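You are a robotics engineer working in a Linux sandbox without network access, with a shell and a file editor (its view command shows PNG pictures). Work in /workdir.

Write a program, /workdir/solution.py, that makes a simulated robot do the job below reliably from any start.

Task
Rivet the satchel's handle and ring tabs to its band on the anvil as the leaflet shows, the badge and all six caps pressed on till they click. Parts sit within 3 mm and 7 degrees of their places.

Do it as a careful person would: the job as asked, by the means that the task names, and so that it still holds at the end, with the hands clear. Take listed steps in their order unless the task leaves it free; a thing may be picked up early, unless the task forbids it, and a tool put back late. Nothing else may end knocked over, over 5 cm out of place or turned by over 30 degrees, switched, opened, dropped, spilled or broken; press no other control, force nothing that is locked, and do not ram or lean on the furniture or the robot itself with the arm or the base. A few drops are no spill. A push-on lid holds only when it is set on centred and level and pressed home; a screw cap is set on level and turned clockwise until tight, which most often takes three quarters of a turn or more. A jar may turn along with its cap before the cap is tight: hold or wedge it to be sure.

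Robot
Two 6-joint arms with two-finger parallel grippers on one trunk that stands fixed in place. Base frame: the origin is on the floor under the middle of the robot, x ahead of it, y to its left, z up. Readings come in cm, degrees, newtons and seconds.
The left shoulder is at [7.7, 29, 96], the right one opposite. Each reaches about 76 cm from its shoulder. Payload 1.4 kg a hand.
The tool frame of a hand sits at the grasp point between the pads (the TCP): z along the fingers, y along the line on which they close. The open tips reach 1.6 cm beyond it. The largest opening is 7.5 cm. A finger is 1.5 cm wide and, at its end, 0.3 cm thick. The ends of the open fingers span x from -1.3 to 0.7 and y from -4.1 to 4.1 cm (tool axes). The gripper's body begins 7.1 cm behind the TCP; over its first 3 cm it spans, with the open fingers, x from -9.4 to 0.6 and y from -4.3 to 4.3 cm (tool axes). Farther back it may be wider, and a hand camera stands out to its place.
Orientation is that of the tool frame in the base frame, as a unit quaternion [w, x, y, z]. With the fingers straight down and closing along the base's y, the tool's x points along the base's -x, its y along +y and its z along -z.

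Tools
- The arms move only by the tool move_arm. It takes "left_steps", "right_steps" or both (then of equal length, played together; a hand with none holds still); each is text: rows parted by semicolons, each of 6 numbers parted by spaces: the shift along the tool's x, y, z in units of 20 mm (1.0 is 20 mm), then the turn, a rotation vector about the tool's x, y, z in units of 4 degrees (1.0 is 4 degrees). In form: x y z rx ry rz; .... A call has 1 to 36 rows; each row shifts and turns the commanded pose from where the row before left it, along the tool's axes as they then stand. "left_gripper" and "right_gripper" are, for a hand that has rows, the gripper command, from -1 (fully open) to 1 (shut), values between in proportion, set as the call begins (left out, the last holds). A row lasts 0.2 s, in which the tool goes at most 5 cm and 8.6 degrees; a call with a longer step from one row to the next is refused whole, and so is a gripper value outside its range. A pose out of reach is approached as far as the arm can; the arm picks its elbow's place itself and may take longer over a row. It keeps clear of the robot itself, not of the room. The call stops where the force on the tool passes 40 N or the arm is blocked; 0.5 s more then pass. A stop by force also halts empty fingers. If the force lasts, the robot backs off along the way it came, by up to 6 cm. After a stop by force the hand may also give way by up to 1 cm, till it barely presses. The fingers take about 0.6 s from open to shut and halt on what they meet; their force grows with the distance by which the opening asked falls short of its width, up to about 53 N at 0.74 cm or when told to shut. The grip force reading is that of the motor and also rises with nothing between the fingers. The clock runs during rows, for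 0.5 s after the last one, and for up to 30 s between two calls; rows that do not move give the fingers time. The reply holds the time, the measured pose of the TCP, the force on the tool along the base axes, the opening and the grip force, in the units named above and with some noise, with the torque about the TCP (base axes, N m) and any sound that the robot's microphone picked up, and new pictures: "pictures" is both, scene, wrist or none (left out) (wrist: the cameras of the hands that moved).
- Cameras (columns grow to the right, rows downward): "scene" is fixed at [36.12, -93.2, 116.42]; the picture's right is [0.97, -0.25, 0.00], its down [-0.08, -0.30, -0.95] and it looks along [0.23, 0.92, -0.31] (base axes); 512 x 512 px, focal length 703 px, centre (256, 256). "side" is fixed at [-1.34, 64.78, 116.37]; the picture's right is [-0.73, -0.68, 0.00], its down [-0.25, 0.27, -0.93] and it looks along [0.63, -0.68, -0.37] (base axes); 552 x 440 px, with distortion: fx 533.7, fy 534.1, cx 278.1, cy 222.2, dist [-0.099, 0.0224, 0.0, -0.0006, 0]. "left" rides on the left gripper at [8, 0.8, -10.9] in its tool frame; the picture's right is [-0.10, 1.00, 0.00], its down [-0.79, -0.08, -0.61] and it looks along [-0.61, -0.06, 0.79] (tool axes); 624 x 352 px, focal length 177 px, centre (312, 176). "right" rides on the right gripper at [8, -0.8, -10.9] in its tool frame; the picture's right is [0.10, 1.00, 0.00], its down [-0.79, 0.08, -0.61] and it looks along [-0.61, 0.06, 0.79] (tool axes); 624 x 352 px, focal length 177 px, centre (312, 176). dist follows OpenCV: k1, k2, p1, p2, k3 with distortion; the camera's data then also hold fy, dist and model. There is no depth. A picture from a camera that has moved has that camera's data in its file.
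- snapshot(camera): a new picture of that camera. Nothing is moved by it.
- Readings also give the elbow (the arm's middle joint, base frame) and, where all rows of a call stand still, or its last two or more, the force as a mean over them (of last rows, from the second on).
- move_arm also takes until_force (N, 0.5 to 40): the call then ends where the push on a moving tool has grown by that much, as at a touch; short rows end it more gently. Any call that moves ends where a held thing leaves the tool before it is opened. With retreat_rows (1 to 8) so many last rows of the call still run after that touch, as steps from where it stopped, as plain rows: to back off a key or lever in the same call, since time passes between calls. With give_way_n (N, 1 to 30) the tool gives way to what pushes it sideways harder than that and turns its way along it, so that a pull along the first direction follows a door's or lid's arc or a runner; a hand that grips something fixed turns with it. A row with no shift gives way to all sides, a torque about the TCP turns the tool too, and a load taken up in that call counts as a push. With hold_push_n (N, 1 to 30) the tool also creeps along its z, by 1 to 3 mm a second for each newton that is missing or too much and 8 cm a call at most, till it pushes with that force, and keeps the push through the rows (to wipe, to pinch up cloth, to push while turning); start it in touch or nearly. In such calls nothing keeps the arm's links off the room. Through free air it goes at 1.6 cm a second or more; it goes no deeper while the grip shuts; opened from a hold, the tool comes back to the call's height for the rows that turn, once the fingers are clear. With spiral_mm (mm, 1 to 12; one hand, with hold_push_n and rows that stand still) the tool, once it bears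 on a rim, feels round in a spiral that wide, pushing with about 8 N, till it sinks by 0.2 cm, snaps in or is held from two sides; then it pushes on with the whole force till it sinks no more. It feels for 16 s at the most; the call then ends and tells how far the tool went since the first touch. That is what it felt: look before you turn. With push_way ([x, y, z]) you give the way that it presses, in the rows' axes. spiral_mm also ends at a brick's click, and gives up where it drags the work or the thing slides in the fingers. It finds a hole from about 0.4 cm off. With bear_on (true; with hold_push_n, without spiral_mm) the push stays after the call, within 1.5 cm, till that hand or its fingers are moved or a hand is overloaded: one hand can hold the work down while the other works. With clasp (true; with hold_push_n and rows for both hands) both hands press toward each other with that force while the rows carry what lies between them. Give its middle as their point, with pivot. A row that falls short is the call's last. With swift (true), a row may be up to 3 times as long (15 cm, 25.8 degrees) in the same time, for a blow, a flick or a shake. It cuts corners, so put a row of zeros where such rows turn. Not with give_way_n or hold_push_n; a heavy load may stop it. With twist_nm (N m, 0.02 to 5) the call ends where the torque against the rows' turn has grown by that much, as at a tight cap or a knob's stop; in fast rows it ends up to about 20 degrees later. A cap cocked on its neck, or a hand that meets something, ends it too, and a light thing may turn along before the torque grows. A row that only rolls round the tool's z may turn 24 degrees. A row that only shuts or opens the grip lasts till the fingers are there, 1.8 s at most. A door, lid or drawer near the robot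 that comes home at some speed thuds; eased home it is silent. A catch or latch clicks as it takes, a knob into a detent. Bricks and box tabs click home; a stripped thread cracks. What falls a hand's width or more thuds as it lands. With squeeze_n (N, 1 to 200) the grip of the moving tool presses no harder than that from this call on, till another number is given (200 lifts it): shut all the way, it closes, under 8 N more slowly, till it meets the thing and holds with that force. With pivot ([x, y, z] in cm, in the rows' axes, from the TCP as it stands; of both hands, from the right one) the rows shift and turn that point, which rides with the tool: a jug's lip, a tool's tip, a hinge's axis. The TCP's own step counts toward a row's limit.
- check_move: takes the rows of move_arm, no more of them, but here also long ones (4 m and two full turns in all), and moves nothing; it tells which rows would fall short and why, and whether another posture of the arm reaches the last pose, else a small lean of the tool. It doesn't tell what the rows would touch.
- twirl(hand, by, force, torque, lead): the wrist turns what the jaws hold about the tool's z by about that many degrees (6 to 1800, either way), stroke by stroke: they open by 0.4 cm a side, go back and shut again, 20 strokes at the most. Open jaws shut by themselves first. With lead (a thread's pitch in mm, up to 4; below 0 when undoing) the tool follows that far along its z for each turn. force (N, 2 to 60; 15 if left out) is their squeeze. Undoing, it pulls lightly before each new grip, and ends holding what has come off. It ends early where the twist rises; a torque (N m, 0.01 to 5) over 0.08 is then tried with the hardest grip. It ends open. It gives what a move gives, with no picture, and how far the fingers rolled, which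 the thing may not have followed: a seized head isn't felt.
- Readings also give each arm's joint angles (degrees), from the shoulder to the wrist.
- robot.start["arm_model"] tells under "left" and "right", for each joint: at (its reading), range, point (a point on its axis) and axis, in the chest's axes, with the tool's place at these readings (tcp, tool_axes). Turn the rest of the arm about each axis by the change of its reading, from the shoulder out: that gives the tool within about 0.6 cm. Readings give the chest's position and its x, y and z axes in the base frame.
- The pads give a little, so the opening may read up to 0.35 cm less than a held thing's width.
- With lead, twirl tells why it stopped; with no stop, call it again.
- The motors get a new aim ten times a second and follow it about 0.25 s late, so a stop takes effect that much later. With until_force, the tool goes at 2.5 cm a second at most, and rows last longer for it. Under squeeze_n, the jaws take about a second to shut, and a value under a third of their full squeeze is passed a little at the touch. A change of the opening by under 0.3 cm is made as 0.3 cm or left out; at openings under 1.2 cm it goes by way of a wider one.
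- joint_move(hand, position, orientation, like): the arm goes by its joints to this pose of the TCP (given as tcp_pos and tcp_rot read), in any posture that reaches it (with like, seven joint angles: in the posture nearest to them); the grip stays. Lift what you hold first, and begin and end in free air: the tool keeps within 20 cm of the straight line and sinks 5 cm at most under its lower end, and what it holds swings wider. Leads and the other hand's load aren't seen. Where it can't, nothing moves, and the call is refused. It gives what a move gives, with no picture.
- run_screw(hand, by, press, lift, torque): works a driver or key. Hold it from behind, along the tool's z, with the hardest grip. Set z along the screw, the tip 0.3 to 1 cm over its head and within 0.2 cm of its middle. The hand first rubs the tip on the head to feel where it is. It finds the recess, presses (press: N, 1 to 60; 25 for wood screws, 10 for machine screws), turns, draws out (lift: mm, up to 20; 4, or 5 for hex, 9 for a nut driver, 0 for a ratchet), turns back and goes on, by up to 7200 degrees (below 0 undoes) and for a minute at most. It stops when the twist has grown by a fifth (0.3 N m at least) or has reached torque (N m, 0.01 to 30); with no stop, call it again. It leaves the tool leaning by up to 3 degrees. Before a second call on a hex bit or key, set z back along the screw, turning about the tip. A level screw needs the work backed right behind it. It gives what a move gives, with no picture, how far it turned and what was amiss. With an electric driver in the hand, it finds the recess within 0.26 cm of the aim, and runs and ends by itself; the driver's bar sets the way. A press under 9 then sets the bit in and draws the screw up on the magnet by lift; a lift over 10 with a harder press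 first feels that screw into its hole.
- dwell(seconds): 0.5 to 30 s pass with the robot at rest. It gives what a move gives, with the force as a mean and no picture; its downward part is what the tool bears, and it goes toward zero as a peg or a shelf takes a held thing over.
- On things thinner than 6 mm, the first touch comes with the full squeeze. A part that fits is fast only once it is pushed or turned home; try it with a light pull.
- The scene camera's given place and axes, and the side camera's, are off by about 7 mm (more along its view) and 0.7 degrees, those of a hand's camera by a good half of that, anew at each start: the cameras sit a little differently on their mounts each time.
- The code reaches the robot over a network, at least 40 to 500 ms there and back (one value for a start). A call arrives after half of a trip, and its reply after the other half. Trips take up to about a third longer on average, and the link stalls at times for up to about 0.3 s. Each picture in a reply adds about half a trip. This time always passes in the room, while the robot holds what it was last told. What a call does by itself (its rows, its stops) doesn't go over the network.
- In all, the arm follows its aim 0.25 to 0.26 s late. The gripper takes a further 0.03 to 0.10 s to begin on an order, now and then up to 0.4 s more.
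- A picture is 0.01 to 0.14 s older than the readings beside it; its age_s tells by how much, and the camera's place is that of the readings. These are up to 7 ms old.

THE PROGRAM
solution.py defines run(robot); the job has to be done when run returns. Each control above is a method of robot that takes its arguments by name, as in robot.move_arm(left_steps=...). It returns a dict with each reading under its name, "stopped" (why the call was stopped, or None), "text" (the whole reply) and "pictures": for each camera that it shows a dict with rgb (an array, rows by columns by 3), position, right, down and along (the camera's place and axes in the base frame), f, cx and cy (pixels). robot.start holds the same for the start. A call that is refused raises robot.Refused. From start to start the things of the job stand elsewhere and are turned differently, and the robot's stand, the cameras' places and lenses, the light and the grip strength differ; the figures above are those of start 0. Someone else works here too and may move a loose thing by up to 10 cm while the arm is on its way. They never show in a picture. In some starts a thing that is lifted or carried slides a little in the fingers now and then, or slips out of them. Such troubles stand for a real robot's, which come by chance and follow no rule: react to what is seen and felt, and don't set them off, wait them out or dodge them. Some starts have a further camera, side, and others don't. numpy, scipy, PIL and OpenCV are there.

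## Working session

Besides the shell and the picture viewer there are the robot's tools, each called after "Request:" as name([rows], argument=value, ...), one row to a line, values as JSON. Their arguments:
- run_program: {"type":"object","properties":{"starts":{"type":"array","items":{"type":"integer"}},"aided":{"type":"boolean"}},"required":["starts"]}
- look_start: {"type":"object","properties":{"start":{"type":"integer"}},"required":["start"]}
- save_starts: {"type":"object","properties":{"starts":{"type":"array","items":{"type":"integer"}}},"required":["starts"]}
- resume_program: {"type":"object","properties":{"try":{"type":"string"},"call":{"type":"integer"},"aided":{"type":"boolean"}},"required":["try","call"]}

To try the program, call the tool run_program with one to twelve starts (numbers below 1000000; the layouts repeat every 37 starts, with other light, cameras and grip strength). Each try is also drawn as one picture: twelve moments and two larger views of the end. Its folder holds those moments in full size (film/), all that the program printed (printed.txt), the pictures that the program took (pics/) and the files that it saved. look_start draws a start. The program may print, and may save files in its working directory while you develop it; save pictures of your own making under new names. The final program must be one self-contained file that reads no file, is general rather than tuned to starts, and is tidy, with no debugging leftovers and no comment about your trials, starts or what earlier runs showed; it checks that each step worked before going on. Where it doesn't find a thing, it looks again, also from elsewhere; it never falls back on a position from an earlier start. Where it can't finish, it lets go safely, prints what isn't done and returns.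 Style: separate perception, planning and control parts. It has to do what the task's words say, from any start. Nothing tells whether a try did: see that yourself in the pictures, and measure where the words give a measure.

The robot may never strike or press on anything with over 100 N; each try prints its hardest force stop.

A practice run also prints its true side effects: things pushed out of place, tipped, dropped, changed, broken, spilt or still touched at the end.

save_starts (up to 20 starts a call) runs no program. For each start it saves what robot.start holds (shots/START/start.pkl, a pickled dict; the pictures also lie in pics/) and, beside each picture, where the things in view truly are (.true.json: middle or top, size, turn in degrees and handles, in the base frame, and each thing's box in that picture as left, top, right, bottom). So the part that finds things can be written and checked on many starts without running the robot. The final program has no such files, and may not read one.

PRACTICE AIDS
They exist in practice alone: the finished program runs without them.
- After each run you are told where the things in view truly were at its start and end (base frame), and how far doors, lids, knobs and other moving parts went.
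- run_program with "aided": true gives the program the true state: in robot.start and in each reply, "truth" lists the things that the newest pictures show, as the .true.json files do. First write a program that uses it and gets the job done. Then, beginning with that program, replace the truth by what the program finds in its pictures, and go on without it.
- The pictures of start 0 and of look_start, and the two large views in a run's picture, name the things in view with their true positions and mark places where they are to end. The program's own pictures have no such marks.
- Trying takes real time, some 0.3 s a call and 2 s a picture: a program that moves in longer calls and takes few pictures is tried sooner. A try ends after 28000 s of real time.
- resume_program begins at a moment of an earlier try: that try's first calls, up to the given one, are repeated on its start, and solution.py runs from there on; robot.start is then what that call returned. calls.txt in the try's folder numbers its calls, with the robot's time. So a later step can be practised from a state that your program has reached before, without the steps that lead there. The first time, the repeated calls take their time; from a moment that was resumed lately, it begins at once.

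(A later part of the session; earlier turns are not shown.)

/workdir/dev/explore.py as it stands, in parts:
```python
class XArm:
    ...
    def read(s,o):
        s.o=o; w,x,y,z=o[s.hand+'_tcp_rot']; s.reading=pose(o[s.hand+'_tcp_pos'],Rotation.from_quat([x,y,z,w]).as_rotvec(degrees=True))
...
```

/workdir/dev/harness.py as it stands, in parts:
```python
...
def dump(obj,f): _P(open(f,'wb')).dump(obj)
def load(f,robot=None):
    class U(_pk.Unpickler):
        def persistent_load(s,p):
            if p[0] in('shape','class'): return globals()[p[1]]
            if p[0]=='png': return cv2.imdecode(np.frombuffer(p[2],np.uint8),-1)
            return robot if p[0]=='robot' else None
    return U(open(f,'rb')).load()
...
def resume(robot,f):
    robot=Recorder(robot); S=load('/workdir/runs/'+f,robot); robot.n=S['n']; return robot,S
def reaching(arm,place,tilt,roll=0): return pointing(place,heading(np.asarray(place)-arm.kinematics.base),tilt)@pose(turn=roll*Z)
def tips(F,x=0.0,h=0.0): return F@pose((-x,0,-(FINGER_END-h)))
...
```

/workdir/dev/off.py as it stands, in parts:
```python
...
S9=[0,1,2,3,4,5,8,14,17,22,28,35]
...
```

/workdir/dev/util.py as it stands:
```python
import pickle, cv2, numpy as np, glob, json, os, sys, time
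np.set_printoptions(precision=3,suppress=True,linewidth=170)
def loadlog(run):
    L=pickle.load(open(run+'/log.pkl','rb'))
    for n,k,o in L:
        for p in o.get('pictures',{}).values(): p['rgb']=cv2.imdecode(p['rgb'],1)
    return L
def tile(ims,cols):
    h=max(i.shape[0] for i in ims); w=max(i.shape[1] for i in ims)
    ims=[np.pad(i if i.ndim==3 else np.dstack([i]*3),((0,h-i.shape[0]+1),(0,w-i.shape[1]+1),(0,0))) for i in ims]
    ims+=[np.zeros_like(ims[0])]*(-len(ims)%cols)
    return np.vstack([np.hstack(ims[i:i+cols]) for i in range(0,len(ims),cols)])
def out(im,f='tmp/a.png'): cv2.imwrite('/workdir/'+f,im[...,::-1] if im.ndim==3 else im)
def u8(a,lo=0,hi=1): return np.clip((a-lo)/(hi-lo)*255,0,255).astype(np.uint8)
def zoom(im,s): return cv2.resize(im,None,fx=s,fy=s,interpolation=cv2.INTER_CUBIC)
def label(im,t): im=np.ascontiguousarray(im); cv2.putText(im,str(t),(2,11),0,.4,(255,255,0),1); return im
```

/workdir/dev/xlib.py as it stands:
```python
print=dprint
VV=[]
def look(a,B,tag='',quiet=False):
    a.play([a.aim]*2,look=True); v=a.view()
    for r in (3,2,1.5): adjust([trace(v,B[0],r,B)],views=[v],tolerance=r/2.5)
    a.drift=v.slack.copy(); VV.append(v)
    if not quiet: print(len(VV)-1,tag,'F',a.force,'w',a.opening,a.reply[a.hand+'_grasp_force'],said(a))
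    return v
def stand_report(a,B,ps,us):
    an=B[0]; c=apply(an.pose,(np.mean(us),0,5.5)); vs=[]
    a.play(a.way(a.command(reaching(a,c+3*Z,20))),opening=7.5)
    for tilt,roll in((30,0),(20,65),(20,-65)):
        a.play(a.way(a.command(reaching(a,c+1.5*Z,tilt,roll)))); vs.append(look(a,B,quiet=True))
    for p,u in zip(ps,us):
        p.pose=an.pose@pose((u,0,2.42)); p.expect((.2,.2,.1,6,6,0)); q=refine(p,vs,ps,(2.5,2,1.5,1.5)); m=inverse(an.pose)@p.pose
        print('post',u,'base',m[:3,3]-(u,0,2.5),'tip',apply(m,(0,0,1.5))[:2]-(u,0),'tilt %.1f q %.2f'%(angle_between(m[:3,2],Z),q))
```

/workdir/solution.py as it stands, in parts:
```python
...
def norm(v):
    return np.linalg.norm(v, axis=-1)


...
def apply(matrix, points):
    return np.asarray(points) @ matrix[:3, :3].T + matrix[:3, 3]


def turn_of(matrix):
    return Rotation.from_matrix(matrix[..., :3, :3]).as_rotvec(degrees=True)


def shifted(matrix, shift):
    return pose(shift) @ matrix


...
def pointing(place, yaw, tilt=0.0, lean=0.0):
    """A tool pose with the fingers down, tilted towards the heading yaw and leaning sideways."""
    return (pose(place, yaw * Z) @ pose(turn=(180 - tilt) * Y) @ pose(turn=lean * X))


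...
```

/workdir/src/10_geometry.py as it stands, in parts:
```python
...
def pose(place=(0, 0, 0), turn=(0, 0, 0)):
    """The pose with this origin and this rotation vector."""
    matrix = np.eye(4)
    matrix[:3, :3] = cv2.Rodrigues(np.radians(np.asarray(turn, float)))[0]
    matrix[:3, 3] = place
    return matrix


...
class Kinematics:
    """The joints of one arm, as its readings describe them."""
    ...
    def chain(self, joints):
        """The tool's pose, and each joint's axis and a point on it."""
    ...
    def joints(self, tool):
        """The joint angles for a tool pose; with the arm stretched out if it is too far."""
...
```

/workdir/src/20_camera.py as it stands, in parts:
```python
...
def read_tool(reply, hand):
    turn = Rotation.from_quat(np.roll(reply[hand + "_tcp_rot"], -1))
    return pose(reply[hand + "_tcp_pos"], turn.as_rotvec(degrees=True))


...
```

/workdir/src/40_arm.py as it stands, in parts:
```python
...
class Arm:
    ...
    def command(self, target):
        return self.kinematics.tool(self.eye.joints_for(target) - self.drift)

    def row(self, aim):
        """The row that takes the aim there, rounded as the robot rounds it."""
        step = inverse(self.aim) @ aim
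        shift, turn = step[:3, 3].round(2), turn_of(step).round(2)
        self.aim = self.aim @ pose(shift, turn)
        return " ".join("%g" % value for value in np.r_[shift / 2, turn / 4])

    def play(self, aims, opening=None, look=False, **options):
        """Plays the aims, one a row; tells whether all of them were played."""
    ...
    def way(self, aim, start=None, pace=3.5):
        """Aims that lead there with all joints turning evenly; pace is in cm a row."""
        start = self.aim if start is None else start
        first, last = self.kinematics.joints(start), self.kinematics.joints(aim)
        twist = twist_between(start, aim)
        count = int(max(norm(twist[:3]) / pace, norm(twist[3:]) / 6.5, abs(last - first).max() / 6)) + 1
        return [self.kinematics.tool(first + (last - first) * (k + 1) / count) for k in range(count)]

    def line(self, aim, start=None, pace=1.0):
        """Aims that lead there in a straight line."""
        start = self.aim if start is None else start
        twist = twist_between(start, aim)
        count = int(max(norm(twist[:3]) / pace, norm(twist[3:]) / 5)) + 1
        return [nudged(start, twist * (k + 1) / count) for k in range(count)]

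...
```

```bash
cd /workdir; cat > tmp/t3.py <<'E'
exec(open('/workdir/dev/off.py').read())
for k in S9:
  L=pickle.load(open('runs/009_start%d/log.pkl'%k,'rb')); s='%2d'%k
  for h in ('left','right'):
    K=Kinematics(h,L[0][2]['chest position']); aim=read_tool(L[0][2],h); prev=K.joints(aim); E=[];F=[]
    for n,kw,o in L[1:]:
        if h+'_steps' in kw:
            for r in kw[h+'_steps'].split(';'):
                r=np.array(r.split(),float); aim=aim@pose(r[:3]*2,r[3:]*4)
            q=K.joints(aim); E.append((q-K.joints(read_tool(o,h)))*np.sign(q-prev)); F.append(o[h+'_mean force']); prev=q
    s+=' | lag %s F %s'%(np.mean(E,0).round(2),np.std(F,0).round(1))
  print(s)
ims=[]
for k in (0,1,2,5,8,14,17,25):
    ims.append(cv2.resize(cv2.imread('shots/%d/pics/000_scene.png'%k)[...,::-1],None,None,.6,.6,cv2.INTER_AREA))
out(tile(ims,4))
E
python3 tmp/t3.py
```

```text
Traceback (most recent call last):
  File "/workdir/tmp/t3.py", line 10, in <module>
    q=K.joints(aim); E.append((q-K.joints(read_tool(o,h)))*np.sign(q-prev)); F.append(o[h+'_mean force']); prev=q
                                                                                      ~^^^^^^^^^^^^^^^^^
KeyError: 'right_mean force'
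```

View /workdir/tmp/a.png

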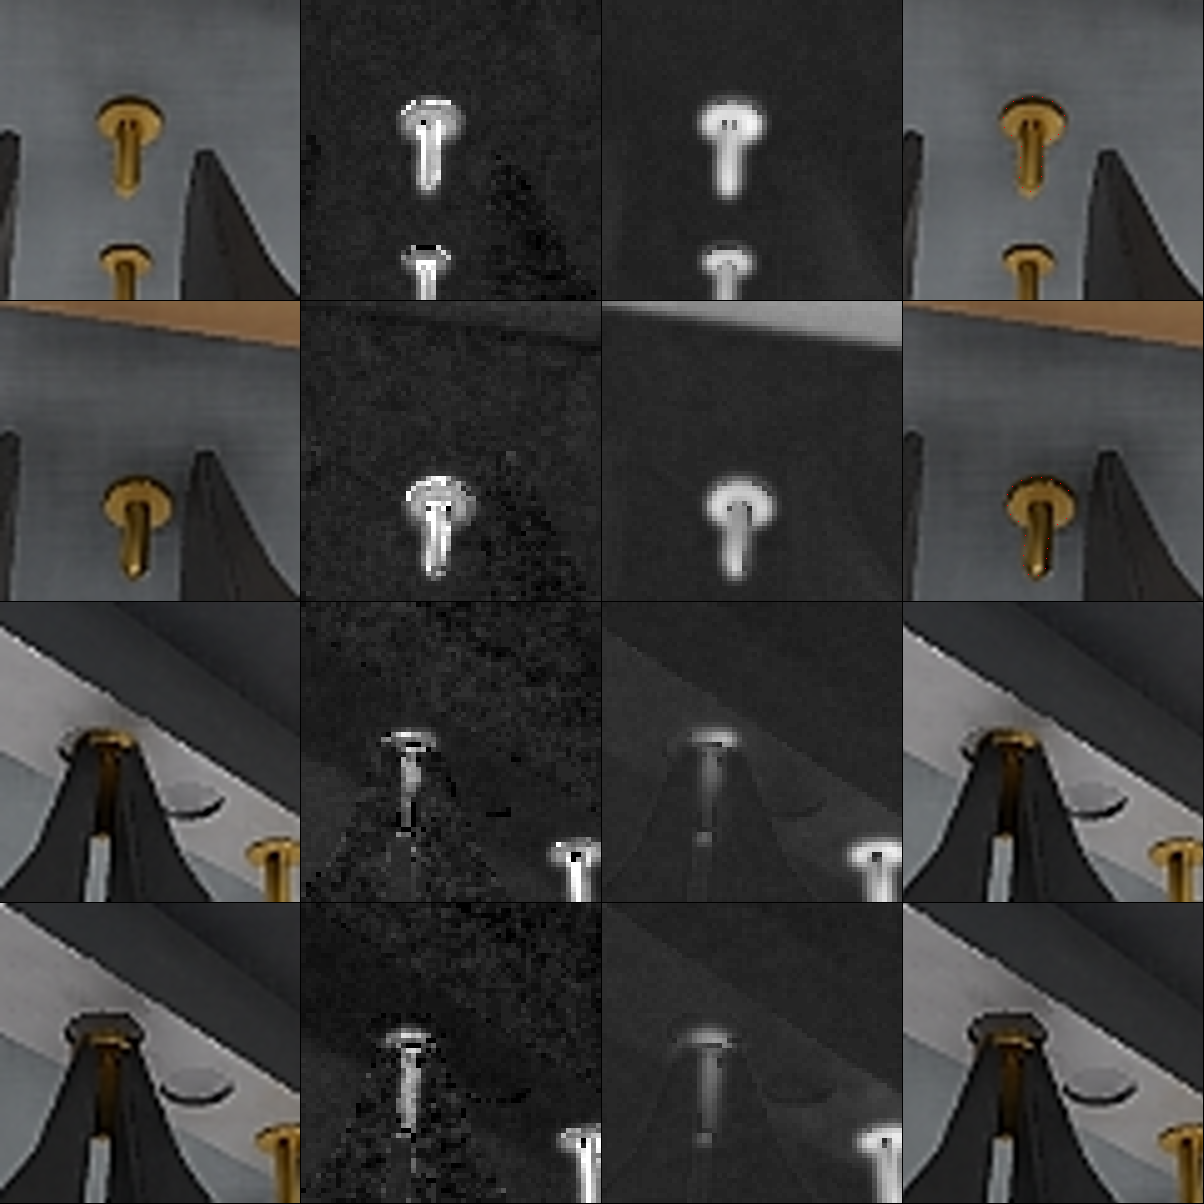

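```bash
cd /workdir; sed -i "s/o\[h+'_mean force'\]/o.get(h+'_mean force',o[h+'_ft_force'])/" tmp/t3.py; python3 tmp/t3.py
```

```text
 0 | lag [0.09 0.29 0.48 0.3  0.1  0.23] F [0.8 0.5 0.3] | lag [0.08 0.21 0.09 0.12 0.11 0.18] F [0.9 0.6 0.2]
 1 | lag [0.09 0.21 0.22 0.21 0.1  0.09] F [1.  0.6 0.3] | lag [0.16 0.28 0.06 0.08 0.11 0.19] F [0.7 0.3 0.3]
 2 | lag [0.07 0.28 0.1  0.07 0.07 0.14] F [0.8 0.5 0.3] | lag [0.13 0.24 0.14 0.23 0.12 0.2 ] F [0.8 0.4 0.3]
 3 | lag [0.08 0.16 0.26 0.1  0.17 0.17] F [0.6 0.4 0.4] | lag [0.05 0.21 0.07 0.05 0.07 0.24] F [1.2 0.6 0.3]
 4 | lag [-0.04  0.3   0.36  0.06  0.12  0.08] F [0.9 0.4 0.4] | lag [0.15 0.08 0.16 0.27 0.08 0.33] F [0.8 0.5 0.3]
 5 | lag [ 0.04  0.26  0.08 -0.05  0.11  0.13] F [0.7 0.4 0.3] | lag [0.13 0.26 0.17 0.03 0.13 0.2 ] F [1.  0.6 0.3]
 8 | lag [0.11 0.25 0.15 0.14 0.07 0.21] F [1.  0.4 0.3] | lag [0.07 0.17 0.05 0.05 0.15 0.23] F [0.8 0.4 0.2]
14 | lag [-0.03  0.22  0.09  0.08  0.14  0.06] F [1.  0.5 0.4] | lag [ 0.14  0.34  0.11 -0.01  0.11  0.18] F [0.9 0.4 0.3]
17 | lag [0.09 0.21 0.08 0.1  0.1  0.08] F [0.7 0.5 0.3] | lag [0.07 0.27 0.12 0.01 0.15 0.14] F [0.9 0.3 0.5]
22 | lag [0.1  0.19 0.28 0.29 0.13 0.1 ] F [0.7 0.4 0.3] | lag [0.07 0.1  0.16 0.14 0.13 0.25] F [0.8 0.4 0.4]
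28 | lag [0.07 0.27 0.19 0.   0.11 0.22] F [0.8 0.5 0.3] | lag [0.08 0.26 0.29 0.2  0.13 0.15] F [1.  0.6 0.3]
35 | lag [0.05 0.19 0.06 0.16 0.07 0.08] F [0.9 0.5 0.4] | lag [0.08 0.23 0.14 0.04 0.14 0.02] F [0.8 0.4 0.3]
```

View /workdir/tmp/a.png

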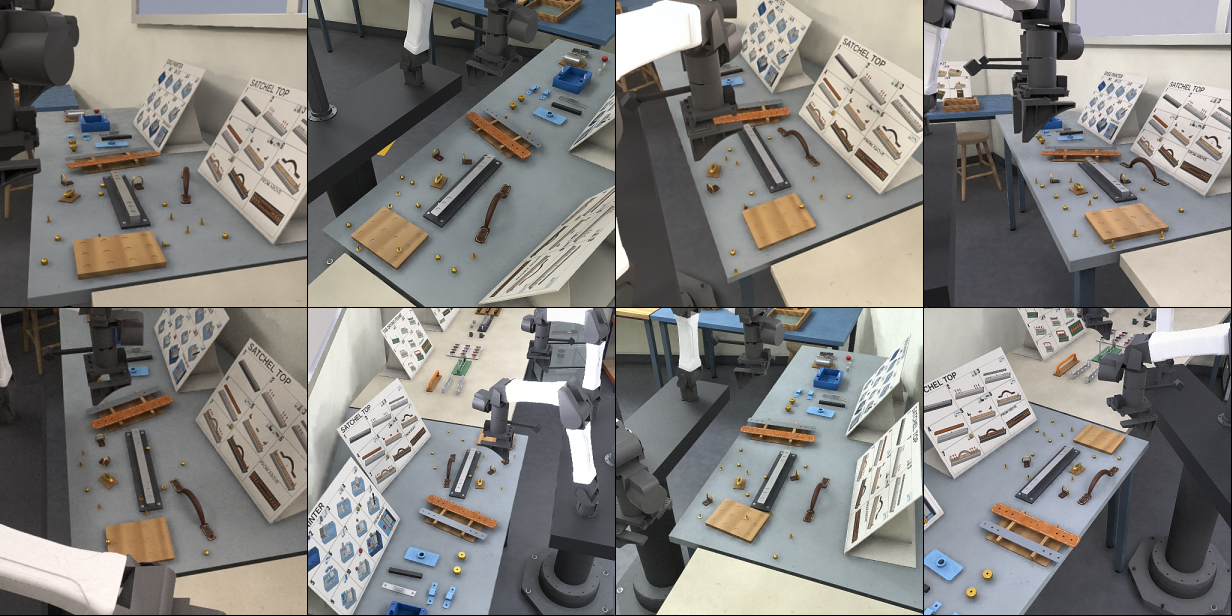

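```bash
cd /workdir; python3 - <<'E'
s=open('src/40_arm.py').read()
s=s.replace('''        shift, turn = step[:3, 3].round(2), turn_of(step).round(2)
''','''        shift, turn = step[:3, 3].round(2), turn_of(step).round(2)
        if max(norm(shift), norm(turn)) < 0.025:
            return "0 0 0 0 0 0"
''')
open('src/40_arm.py','w').write(s)
E
cat > dev/x2.py <<'E'
def run(robot):
    robot,S=resume(robot,'011_start4/state.pkl'); B=S['B']; an=B[0]; R=[]
    for h,u,tilt,roll in(('right',-4,20,0),('right',-4,0,80),('right',0,35,-30),('left',5,20,0)):
        a=S['A'][h]; K=a.kinematics
        if h=='left': S['A']['right'].play(S['A']['right'].way(pointing((24,-42,98),-20)))
        T=tips(reaching(a,apply(an.pose,(u,0,2.5)),tilt,roll),.6)
        a.play(a.way(a.command(shifted(T,8*Z))),opening=0); a.play(a.line(a.command(shifted(T,.2*Z))))
        for k in range(14):
            c=shifted(a.aim,-.3*Z+.08*np.r_[a.force[:2],0]*(k>1)); a.play([c]*5)
            R.append((h,K.joints(a.aim),a.joints,a.force,np.array(a.reply[h+'_ft_torque'])))
            if k%3==1: print(h,k,(a.fingers-T)[:3,3],(a.aim-a.command(T))[:3,3],a.force,K.joints(a.aim)-a.joints)
            if a.force[2]>26: break
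        a.play(a.line(a.command(shifted(T,8*Z))))
    _pk.dump(R,open('R.pkl','wb'))
E
cat src/*.py dev/harness.py dev/xlib.py dev/x2.py > solution.py
```

```text
(no output)
```

Request:
resume_program(try="011_start4", call=23, aided=true)

```text
start 4: the program ran to its end; ended at 189 s after 69 calls; force stops 0; side effects: none; picture: runs/015_start4/film.png
truly, at the start (base frame, cm): stiffening strip middle [47.9, 24.6, 76.1], turned -12.0 degrees; leather band middle [46.5, 18.0, 76.2], turned -12.0 degrees; rivet post middle [32.1, -9.2, 74.8], turned 42.0 degrees; rivet post middle [53.7, -29.2, 74.8], turned 164.0 degrees; rivet post middle [58.3, -28.6, 74.8], turned 136.0 degrees; rivet post middle [43.7, -26.7, 76.0], turned 90.0 degrees; rivet post middle [28.6, -22.9, 74.8], turned -14.0 degrees; rivet post middle [50.6, -26.6, 74.8], turned 11.0 degrees; leather handle middle [60.0, -12.8, 76.7], turned 90.0 degrees; ring tab middle [30.5, -31.5, 75.5], turned 86.0 degrees; ring tab middle [36.1, 8.5, 75.5], turned -14.0 degrees; rivet cap middle [40.2, -21.5, 74.5], turned -1.0 degrees; rivet cap middle [54.4, -13.8, 74.5], turned -117.0 degrees; rivet cap middle [34.0, -14.3, 74.5], turned 100.0 degrees; rivet cap middle [52.9, -23.0, 74.5], turned -72.0 degrees; rivet cap middle [37.5, -17.2, 74.5], turned 142.0 degrees
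truly, at the end (base frame, cm): stiffening strip middle [47.9, 24.6, 76.1], turned -12.0 degrees; leather band middle [46.5, 18.0, 76.2], turned -12.0 degrees; rivet post middle [32.1, -9.2, 74.8], turned 42.0 degrees; rivet post middle [53.7, -29.2, 74.8], turned 164.0 degrees; rivet post middle [58.3, -28.6, 74.8], turned 136.0 degrees; rivet post middle [28.6, -22.9, 74.8], turned -14.0 degrees; rivet post middle [50.6, -26.6, 74.8], turned 11.0 degrees; leather handle middle [60.0, -12.8, 76.7], turned 90.0 degrees; ring tab middle [30.5, -31.5, 75.5], turned 86.0 degrees; ring tab middle [36.1, 8.5, 75.5], turned -14.0 degrees; rivet cap middle [40.2, -21.5, 74.5], turned -1.0 degrees; rivet cap middle [54.4, -13.8, 74.5], turned -117.0 degrees; rivet cap middle [34.0, -14.3, 74.5], turned 100.0 degrees; rivet cap middle [52.9, -23.0, 74.5], turned -72.0 degrees; rivet cap middle [37.5, -17.2, 74.5], turned 142.0 degrees; rivet cap middle [37.0, -2.7, 74.5], turned 33.0 degrees
```

```bash
cd /workdir; D=$(ls -d runs/* | tail -1); cat $D/dev.txt; cat > tmp/t3.py <<'E'
exec(open('/workdir/dev/off.py').read())
R=pickle.load(open(sys.argv[1]+'/R.pkl','rb')); Tq=[];Dq=[]
for h,qa,q,F,M in R:
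    K=Kinematics(h,(0,0,96)); T,ax,pt=K.chain(q); Tq.append(np.sum(ax*(np.cross((T[:3,3]-pt)/100,F)+M),1)); Dq.append(q-qa)
Tq,Dq=np.array(Tq),np.array(Dq); m=np.array([r[3][2] for r in R])>2
for j in range(6):
    A=np.c_[Tq[m,j],np.sign(Tq[m,j])]; c=np.linalg.lstsq(A,Dq[m,j],rcond=None)[0]; print(j+1,'deg/Nm %.3f friction %.2f'%tuple(c),'res %.2f'%np.std(A@c-Dq[m,j]),'range',Tq[m,j].min().round(2),Tq[m,j].max().round(2))
E
python3 tmp/t3.py $D
```

```text
right 1 [-0.26  0.27  0.21] [-0.01 -0.   -0.39] [-1.66 -0.25  2.83] [-0.38  1.25 -0.84  0.09  0.09 -0.21]
right 4 [-0.26  0.27  0.18] [-0.39 -0.11 -1.29] [-1.21 -0.28  7.04] [-0.25  1.55  0.9  -1.93  0.24 -0.1 ]
right 7 [-0.31  0.24  0.12] [-0.83 -0.27 -2.19] [-2.72 -0.81 12.18] [-0.24  2.62  0.94 -1.9   0.12 -0.05]
right 10 [-0.4   0.27  0.08] [-1.51 -0.48 -3.08] [-2.84 -1.23 14.96] [-0.16  3.5   1.4  -1.89  0.23  0.09]
right 13 [-0.51  0.35  0.06] [-2.4  -0.86 -3.98] [-3.56 -2.04 17.19] [-0.27  4.37  1.87 -1.33  0.15  0.06]
right 1 [0.01 0.21 0.11] [-0.    0.01 -0.4 ] [-1.35 -0.76  1.47] [-0.21  0.48  0.3  -0.52  0.06  0.15]
right 4 [0.04 0.16 0.07] [-0.01 -0.06 -1.3 ] [-1.82 -0.99  3.91] [-0.16  1.4   0.58 -1.56  0.22  0.09]
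right 7 [0.06 0.12 0.02] [-0.12 -0.19 -2.19] [-1.13 -0.48  7.56] [-0.08  1.96  1.51 -2.95  0.62  0.18]
right 10 [ 0.01  0.17 -0.01] [-0.27 -0.39 -3.09] [ 0.4  -1.   12.53] [-0.04  2.74  1.98 -3.88  1.43  0.32]
right 13 [ 0.05  0.11 -0.08] [-0.3  -0.64 -3.99] [-1.14 -1.29 14.95] [-0.15  3.43  2.64 -5.15  1.68  0.2 ]
right 1 [ 0.07 -0.01  0.35] [-0.01  0.01 -0.4 ] [-2.41 -1.41  4.42] [ 0.1   1.06  0.2  -1.1   0.07  0.  ]
right 4 [ 0.02 -0.02  0.3 ] [-0.76 -0.31 -1.31] [-3.98 -2.08  9.59] [ 0.03  1.56  1.09 -1.15 -0.55  0.18]
right 7 [-0.11  0.04  0.27] [-1.65 -0.75 -2.21] [-4.38 -2.28 11.14] [-0.1   2.15  1.33  0.29 -0.93  0.23]
right 10 [-0.22 -0.04  0.21] [-2.59 -1.19 -3.1 ] [-4.96 -2.17 12.96] [-0.11  2.73  1.32  2.13 -1.49  0.44]
right 13 [-0.32  0.    0.13] [-3.6  -1.64 -4.  ] [-4.83 -2.81 13.37] [ 0.    3.12  1.41  4.33 -1.54  0.68]
left 1 [0.24 0.   0.22] [-0.    0.01 -0.39] [-0.4  -0.17  2.68] [ 0.21  0.18  1.09 -1.1   0.23  0.21]
left 4 [ 0.15 -0.07  0.18] [-0.08  0.05 -1.29] [-0.75  0.77  6.12] [ 0.1   0.84  1.89 -2.56  0.19  0.11]
left 7 [ 0.12 -0.06  0.11] [-0.25  0.22 -2.2 ] [-1.78  1.46  9.43] [ 0.02  1.9   1.73 -2.76  0.06 -0.02]
left 10 [0.06 0.02 0.1 ] [-0.62  0.52 -3.08] [-1.97  1.5  10.84] [-0.01  3.28  0.98 -1.95 -0.01  0.04]
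left 13 [0.03 0.05 0.04] [-1.17  0.93 -3.99] [-2.97  2.25 12.76] [ 0.03  4.01  1.42 -1.76  0.06  0.02]
1 deg/Nm -0.217 friction 0.07 res 0.14 range -0.5 0.3
2 deg/Nm 0.618 friction -0.15 res 0.40 range -6.77 -0.85
3 deg/Nm 0.668 friction 0.07 res 0.48 range -2.96 -0.1
4 deg/Nm 5.493 friction 0.27 res 1.15 range -0.8 0.62
5 deg/Nm 4.494 friction -0.15 res 0.22 range -0.45 0.34
6 deg/Nm 4.600 friction -0.05 res 0.13 range -0.13 0.05
```

```bash
cd /workdir && ls -la . src dev && wc -l src/* dev/*
```

```text
.:
total 92
drwxr-xr-x  9 agent agent  4096 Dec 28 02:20 .
drwxr-xr-x 22 root  root   4096 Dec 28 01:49 ..
drwxr-xr-x  2 agent agent  4096 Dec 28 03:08 dev
drwxr-xr-x  2 agent agent  4096 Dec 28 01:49 pics
drwxr-xr-x 29 agent agent  4096 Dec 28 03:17 runs
drwxr-xr-x 39 agent agent  4096 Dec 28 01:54 shots
-rw-r--r--  1 agent agent 51372 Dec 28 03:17 solution.py
drwxr-xr-x  2 agent agent  4096 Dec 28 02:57 src
drwxr-xr-x  3 agent agent  4096 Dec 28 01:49 start0
drwxr-xr-x  2 agent agent  4096 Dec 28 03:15 tmp

dev:
total 80
drwxr-xr-x 2 agent agent 4096 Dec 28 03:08 .
drwxr-xr-x 9 agent agent 4096 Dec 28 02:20 ..
-rw-r--r-- 1 agent agent 3066 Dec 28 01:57 base.py
-rw-r--r-- 1 agent agent 5213 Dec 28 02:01 cal.py
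-rw-r--r-- 1 agent agent 2615 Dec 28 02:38 closeups.py
-rw-r--r-- 1 agent agent 2350 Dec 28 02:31 dims.py
-rw-r--r-- 1 agent agent 1194 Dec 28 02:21 explore.py
-rw-r--r-- 1 agent agent 2593 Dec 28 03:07 harness.py
-rw-r--r-- 1 agent agent 1008 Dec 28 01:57 kin.py
-rw-r--r-- 1 agent agent  646 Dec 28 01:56 mont.py
-rw-r--r-- 1 agent agent 3847 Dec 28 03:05 off.py
-rw-r--r-- 1 agent agent 2515 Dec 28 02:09 rect.py
-rw-r--r-- 1 agent agent 5495 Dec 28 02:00 sfm.py
-rw-r--r-- 1 agent agent  761 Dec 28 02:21 survey1.py
-rw-r--r-- 1 agent agent  987 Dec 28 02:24 util.py
-rw-r--r-- 1 agent agent 1997 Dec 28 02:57 x1.py
-rw-r--r-- 1 agent agent  921 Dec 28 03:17 x2.py
-rw-r--r-- 1 agent agent  915 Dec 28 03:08 xlib.py

src:
total 64
drwxr-xr-x 2 agent agent  4096 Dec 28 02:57 .
drwxr-xr-x 9 agent agent  4096 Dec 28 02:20 ..
-rw-r--r-- 1 agent agent  5526 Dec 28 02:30 10_geometry.py
-rw-r--r-- 1 agent agent 15070 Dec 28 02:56 20_camera.py
-rw-r--r-- 1 agent agent  7155 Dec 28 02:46 21_shapes.py
-rw-r--r-- 1 agent agent  3683 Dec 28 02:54 22_parts.py
-rw-r--r-- 1 agent agent 10808 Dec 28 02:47 23_find.py
-rw-r--r-- 1 agent agent   801 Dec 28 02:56 24_scene.py
-rw-r--r-- 1 agent agent  3900 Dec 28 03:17 40_arm.py
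  147 src/10_geometry.py
  320 src/20_camera.py
  148 src/21_shapes.py
   68 src/22_parts.py
  200 src/23_find.py
   18 src/24_scene.py
   84 src/40_arm.py
   57 dev/base.py
   80 dev/cal.py
   48 dev/closeups.py
   40 dev/dims.py
   19 dev/explore.py
   50 dev/harness.py
   21 dev/kin.py
   15 dev/mont.py
   65 dev/off.py
   46 dev/rect.py
   94 dev/sfm.py
   11 dev/survey1.py
   16 dev/util.py
   28 dev/x1.py
   14 dev/x2.py
   16 dev/xlib.py
 1605 total
```

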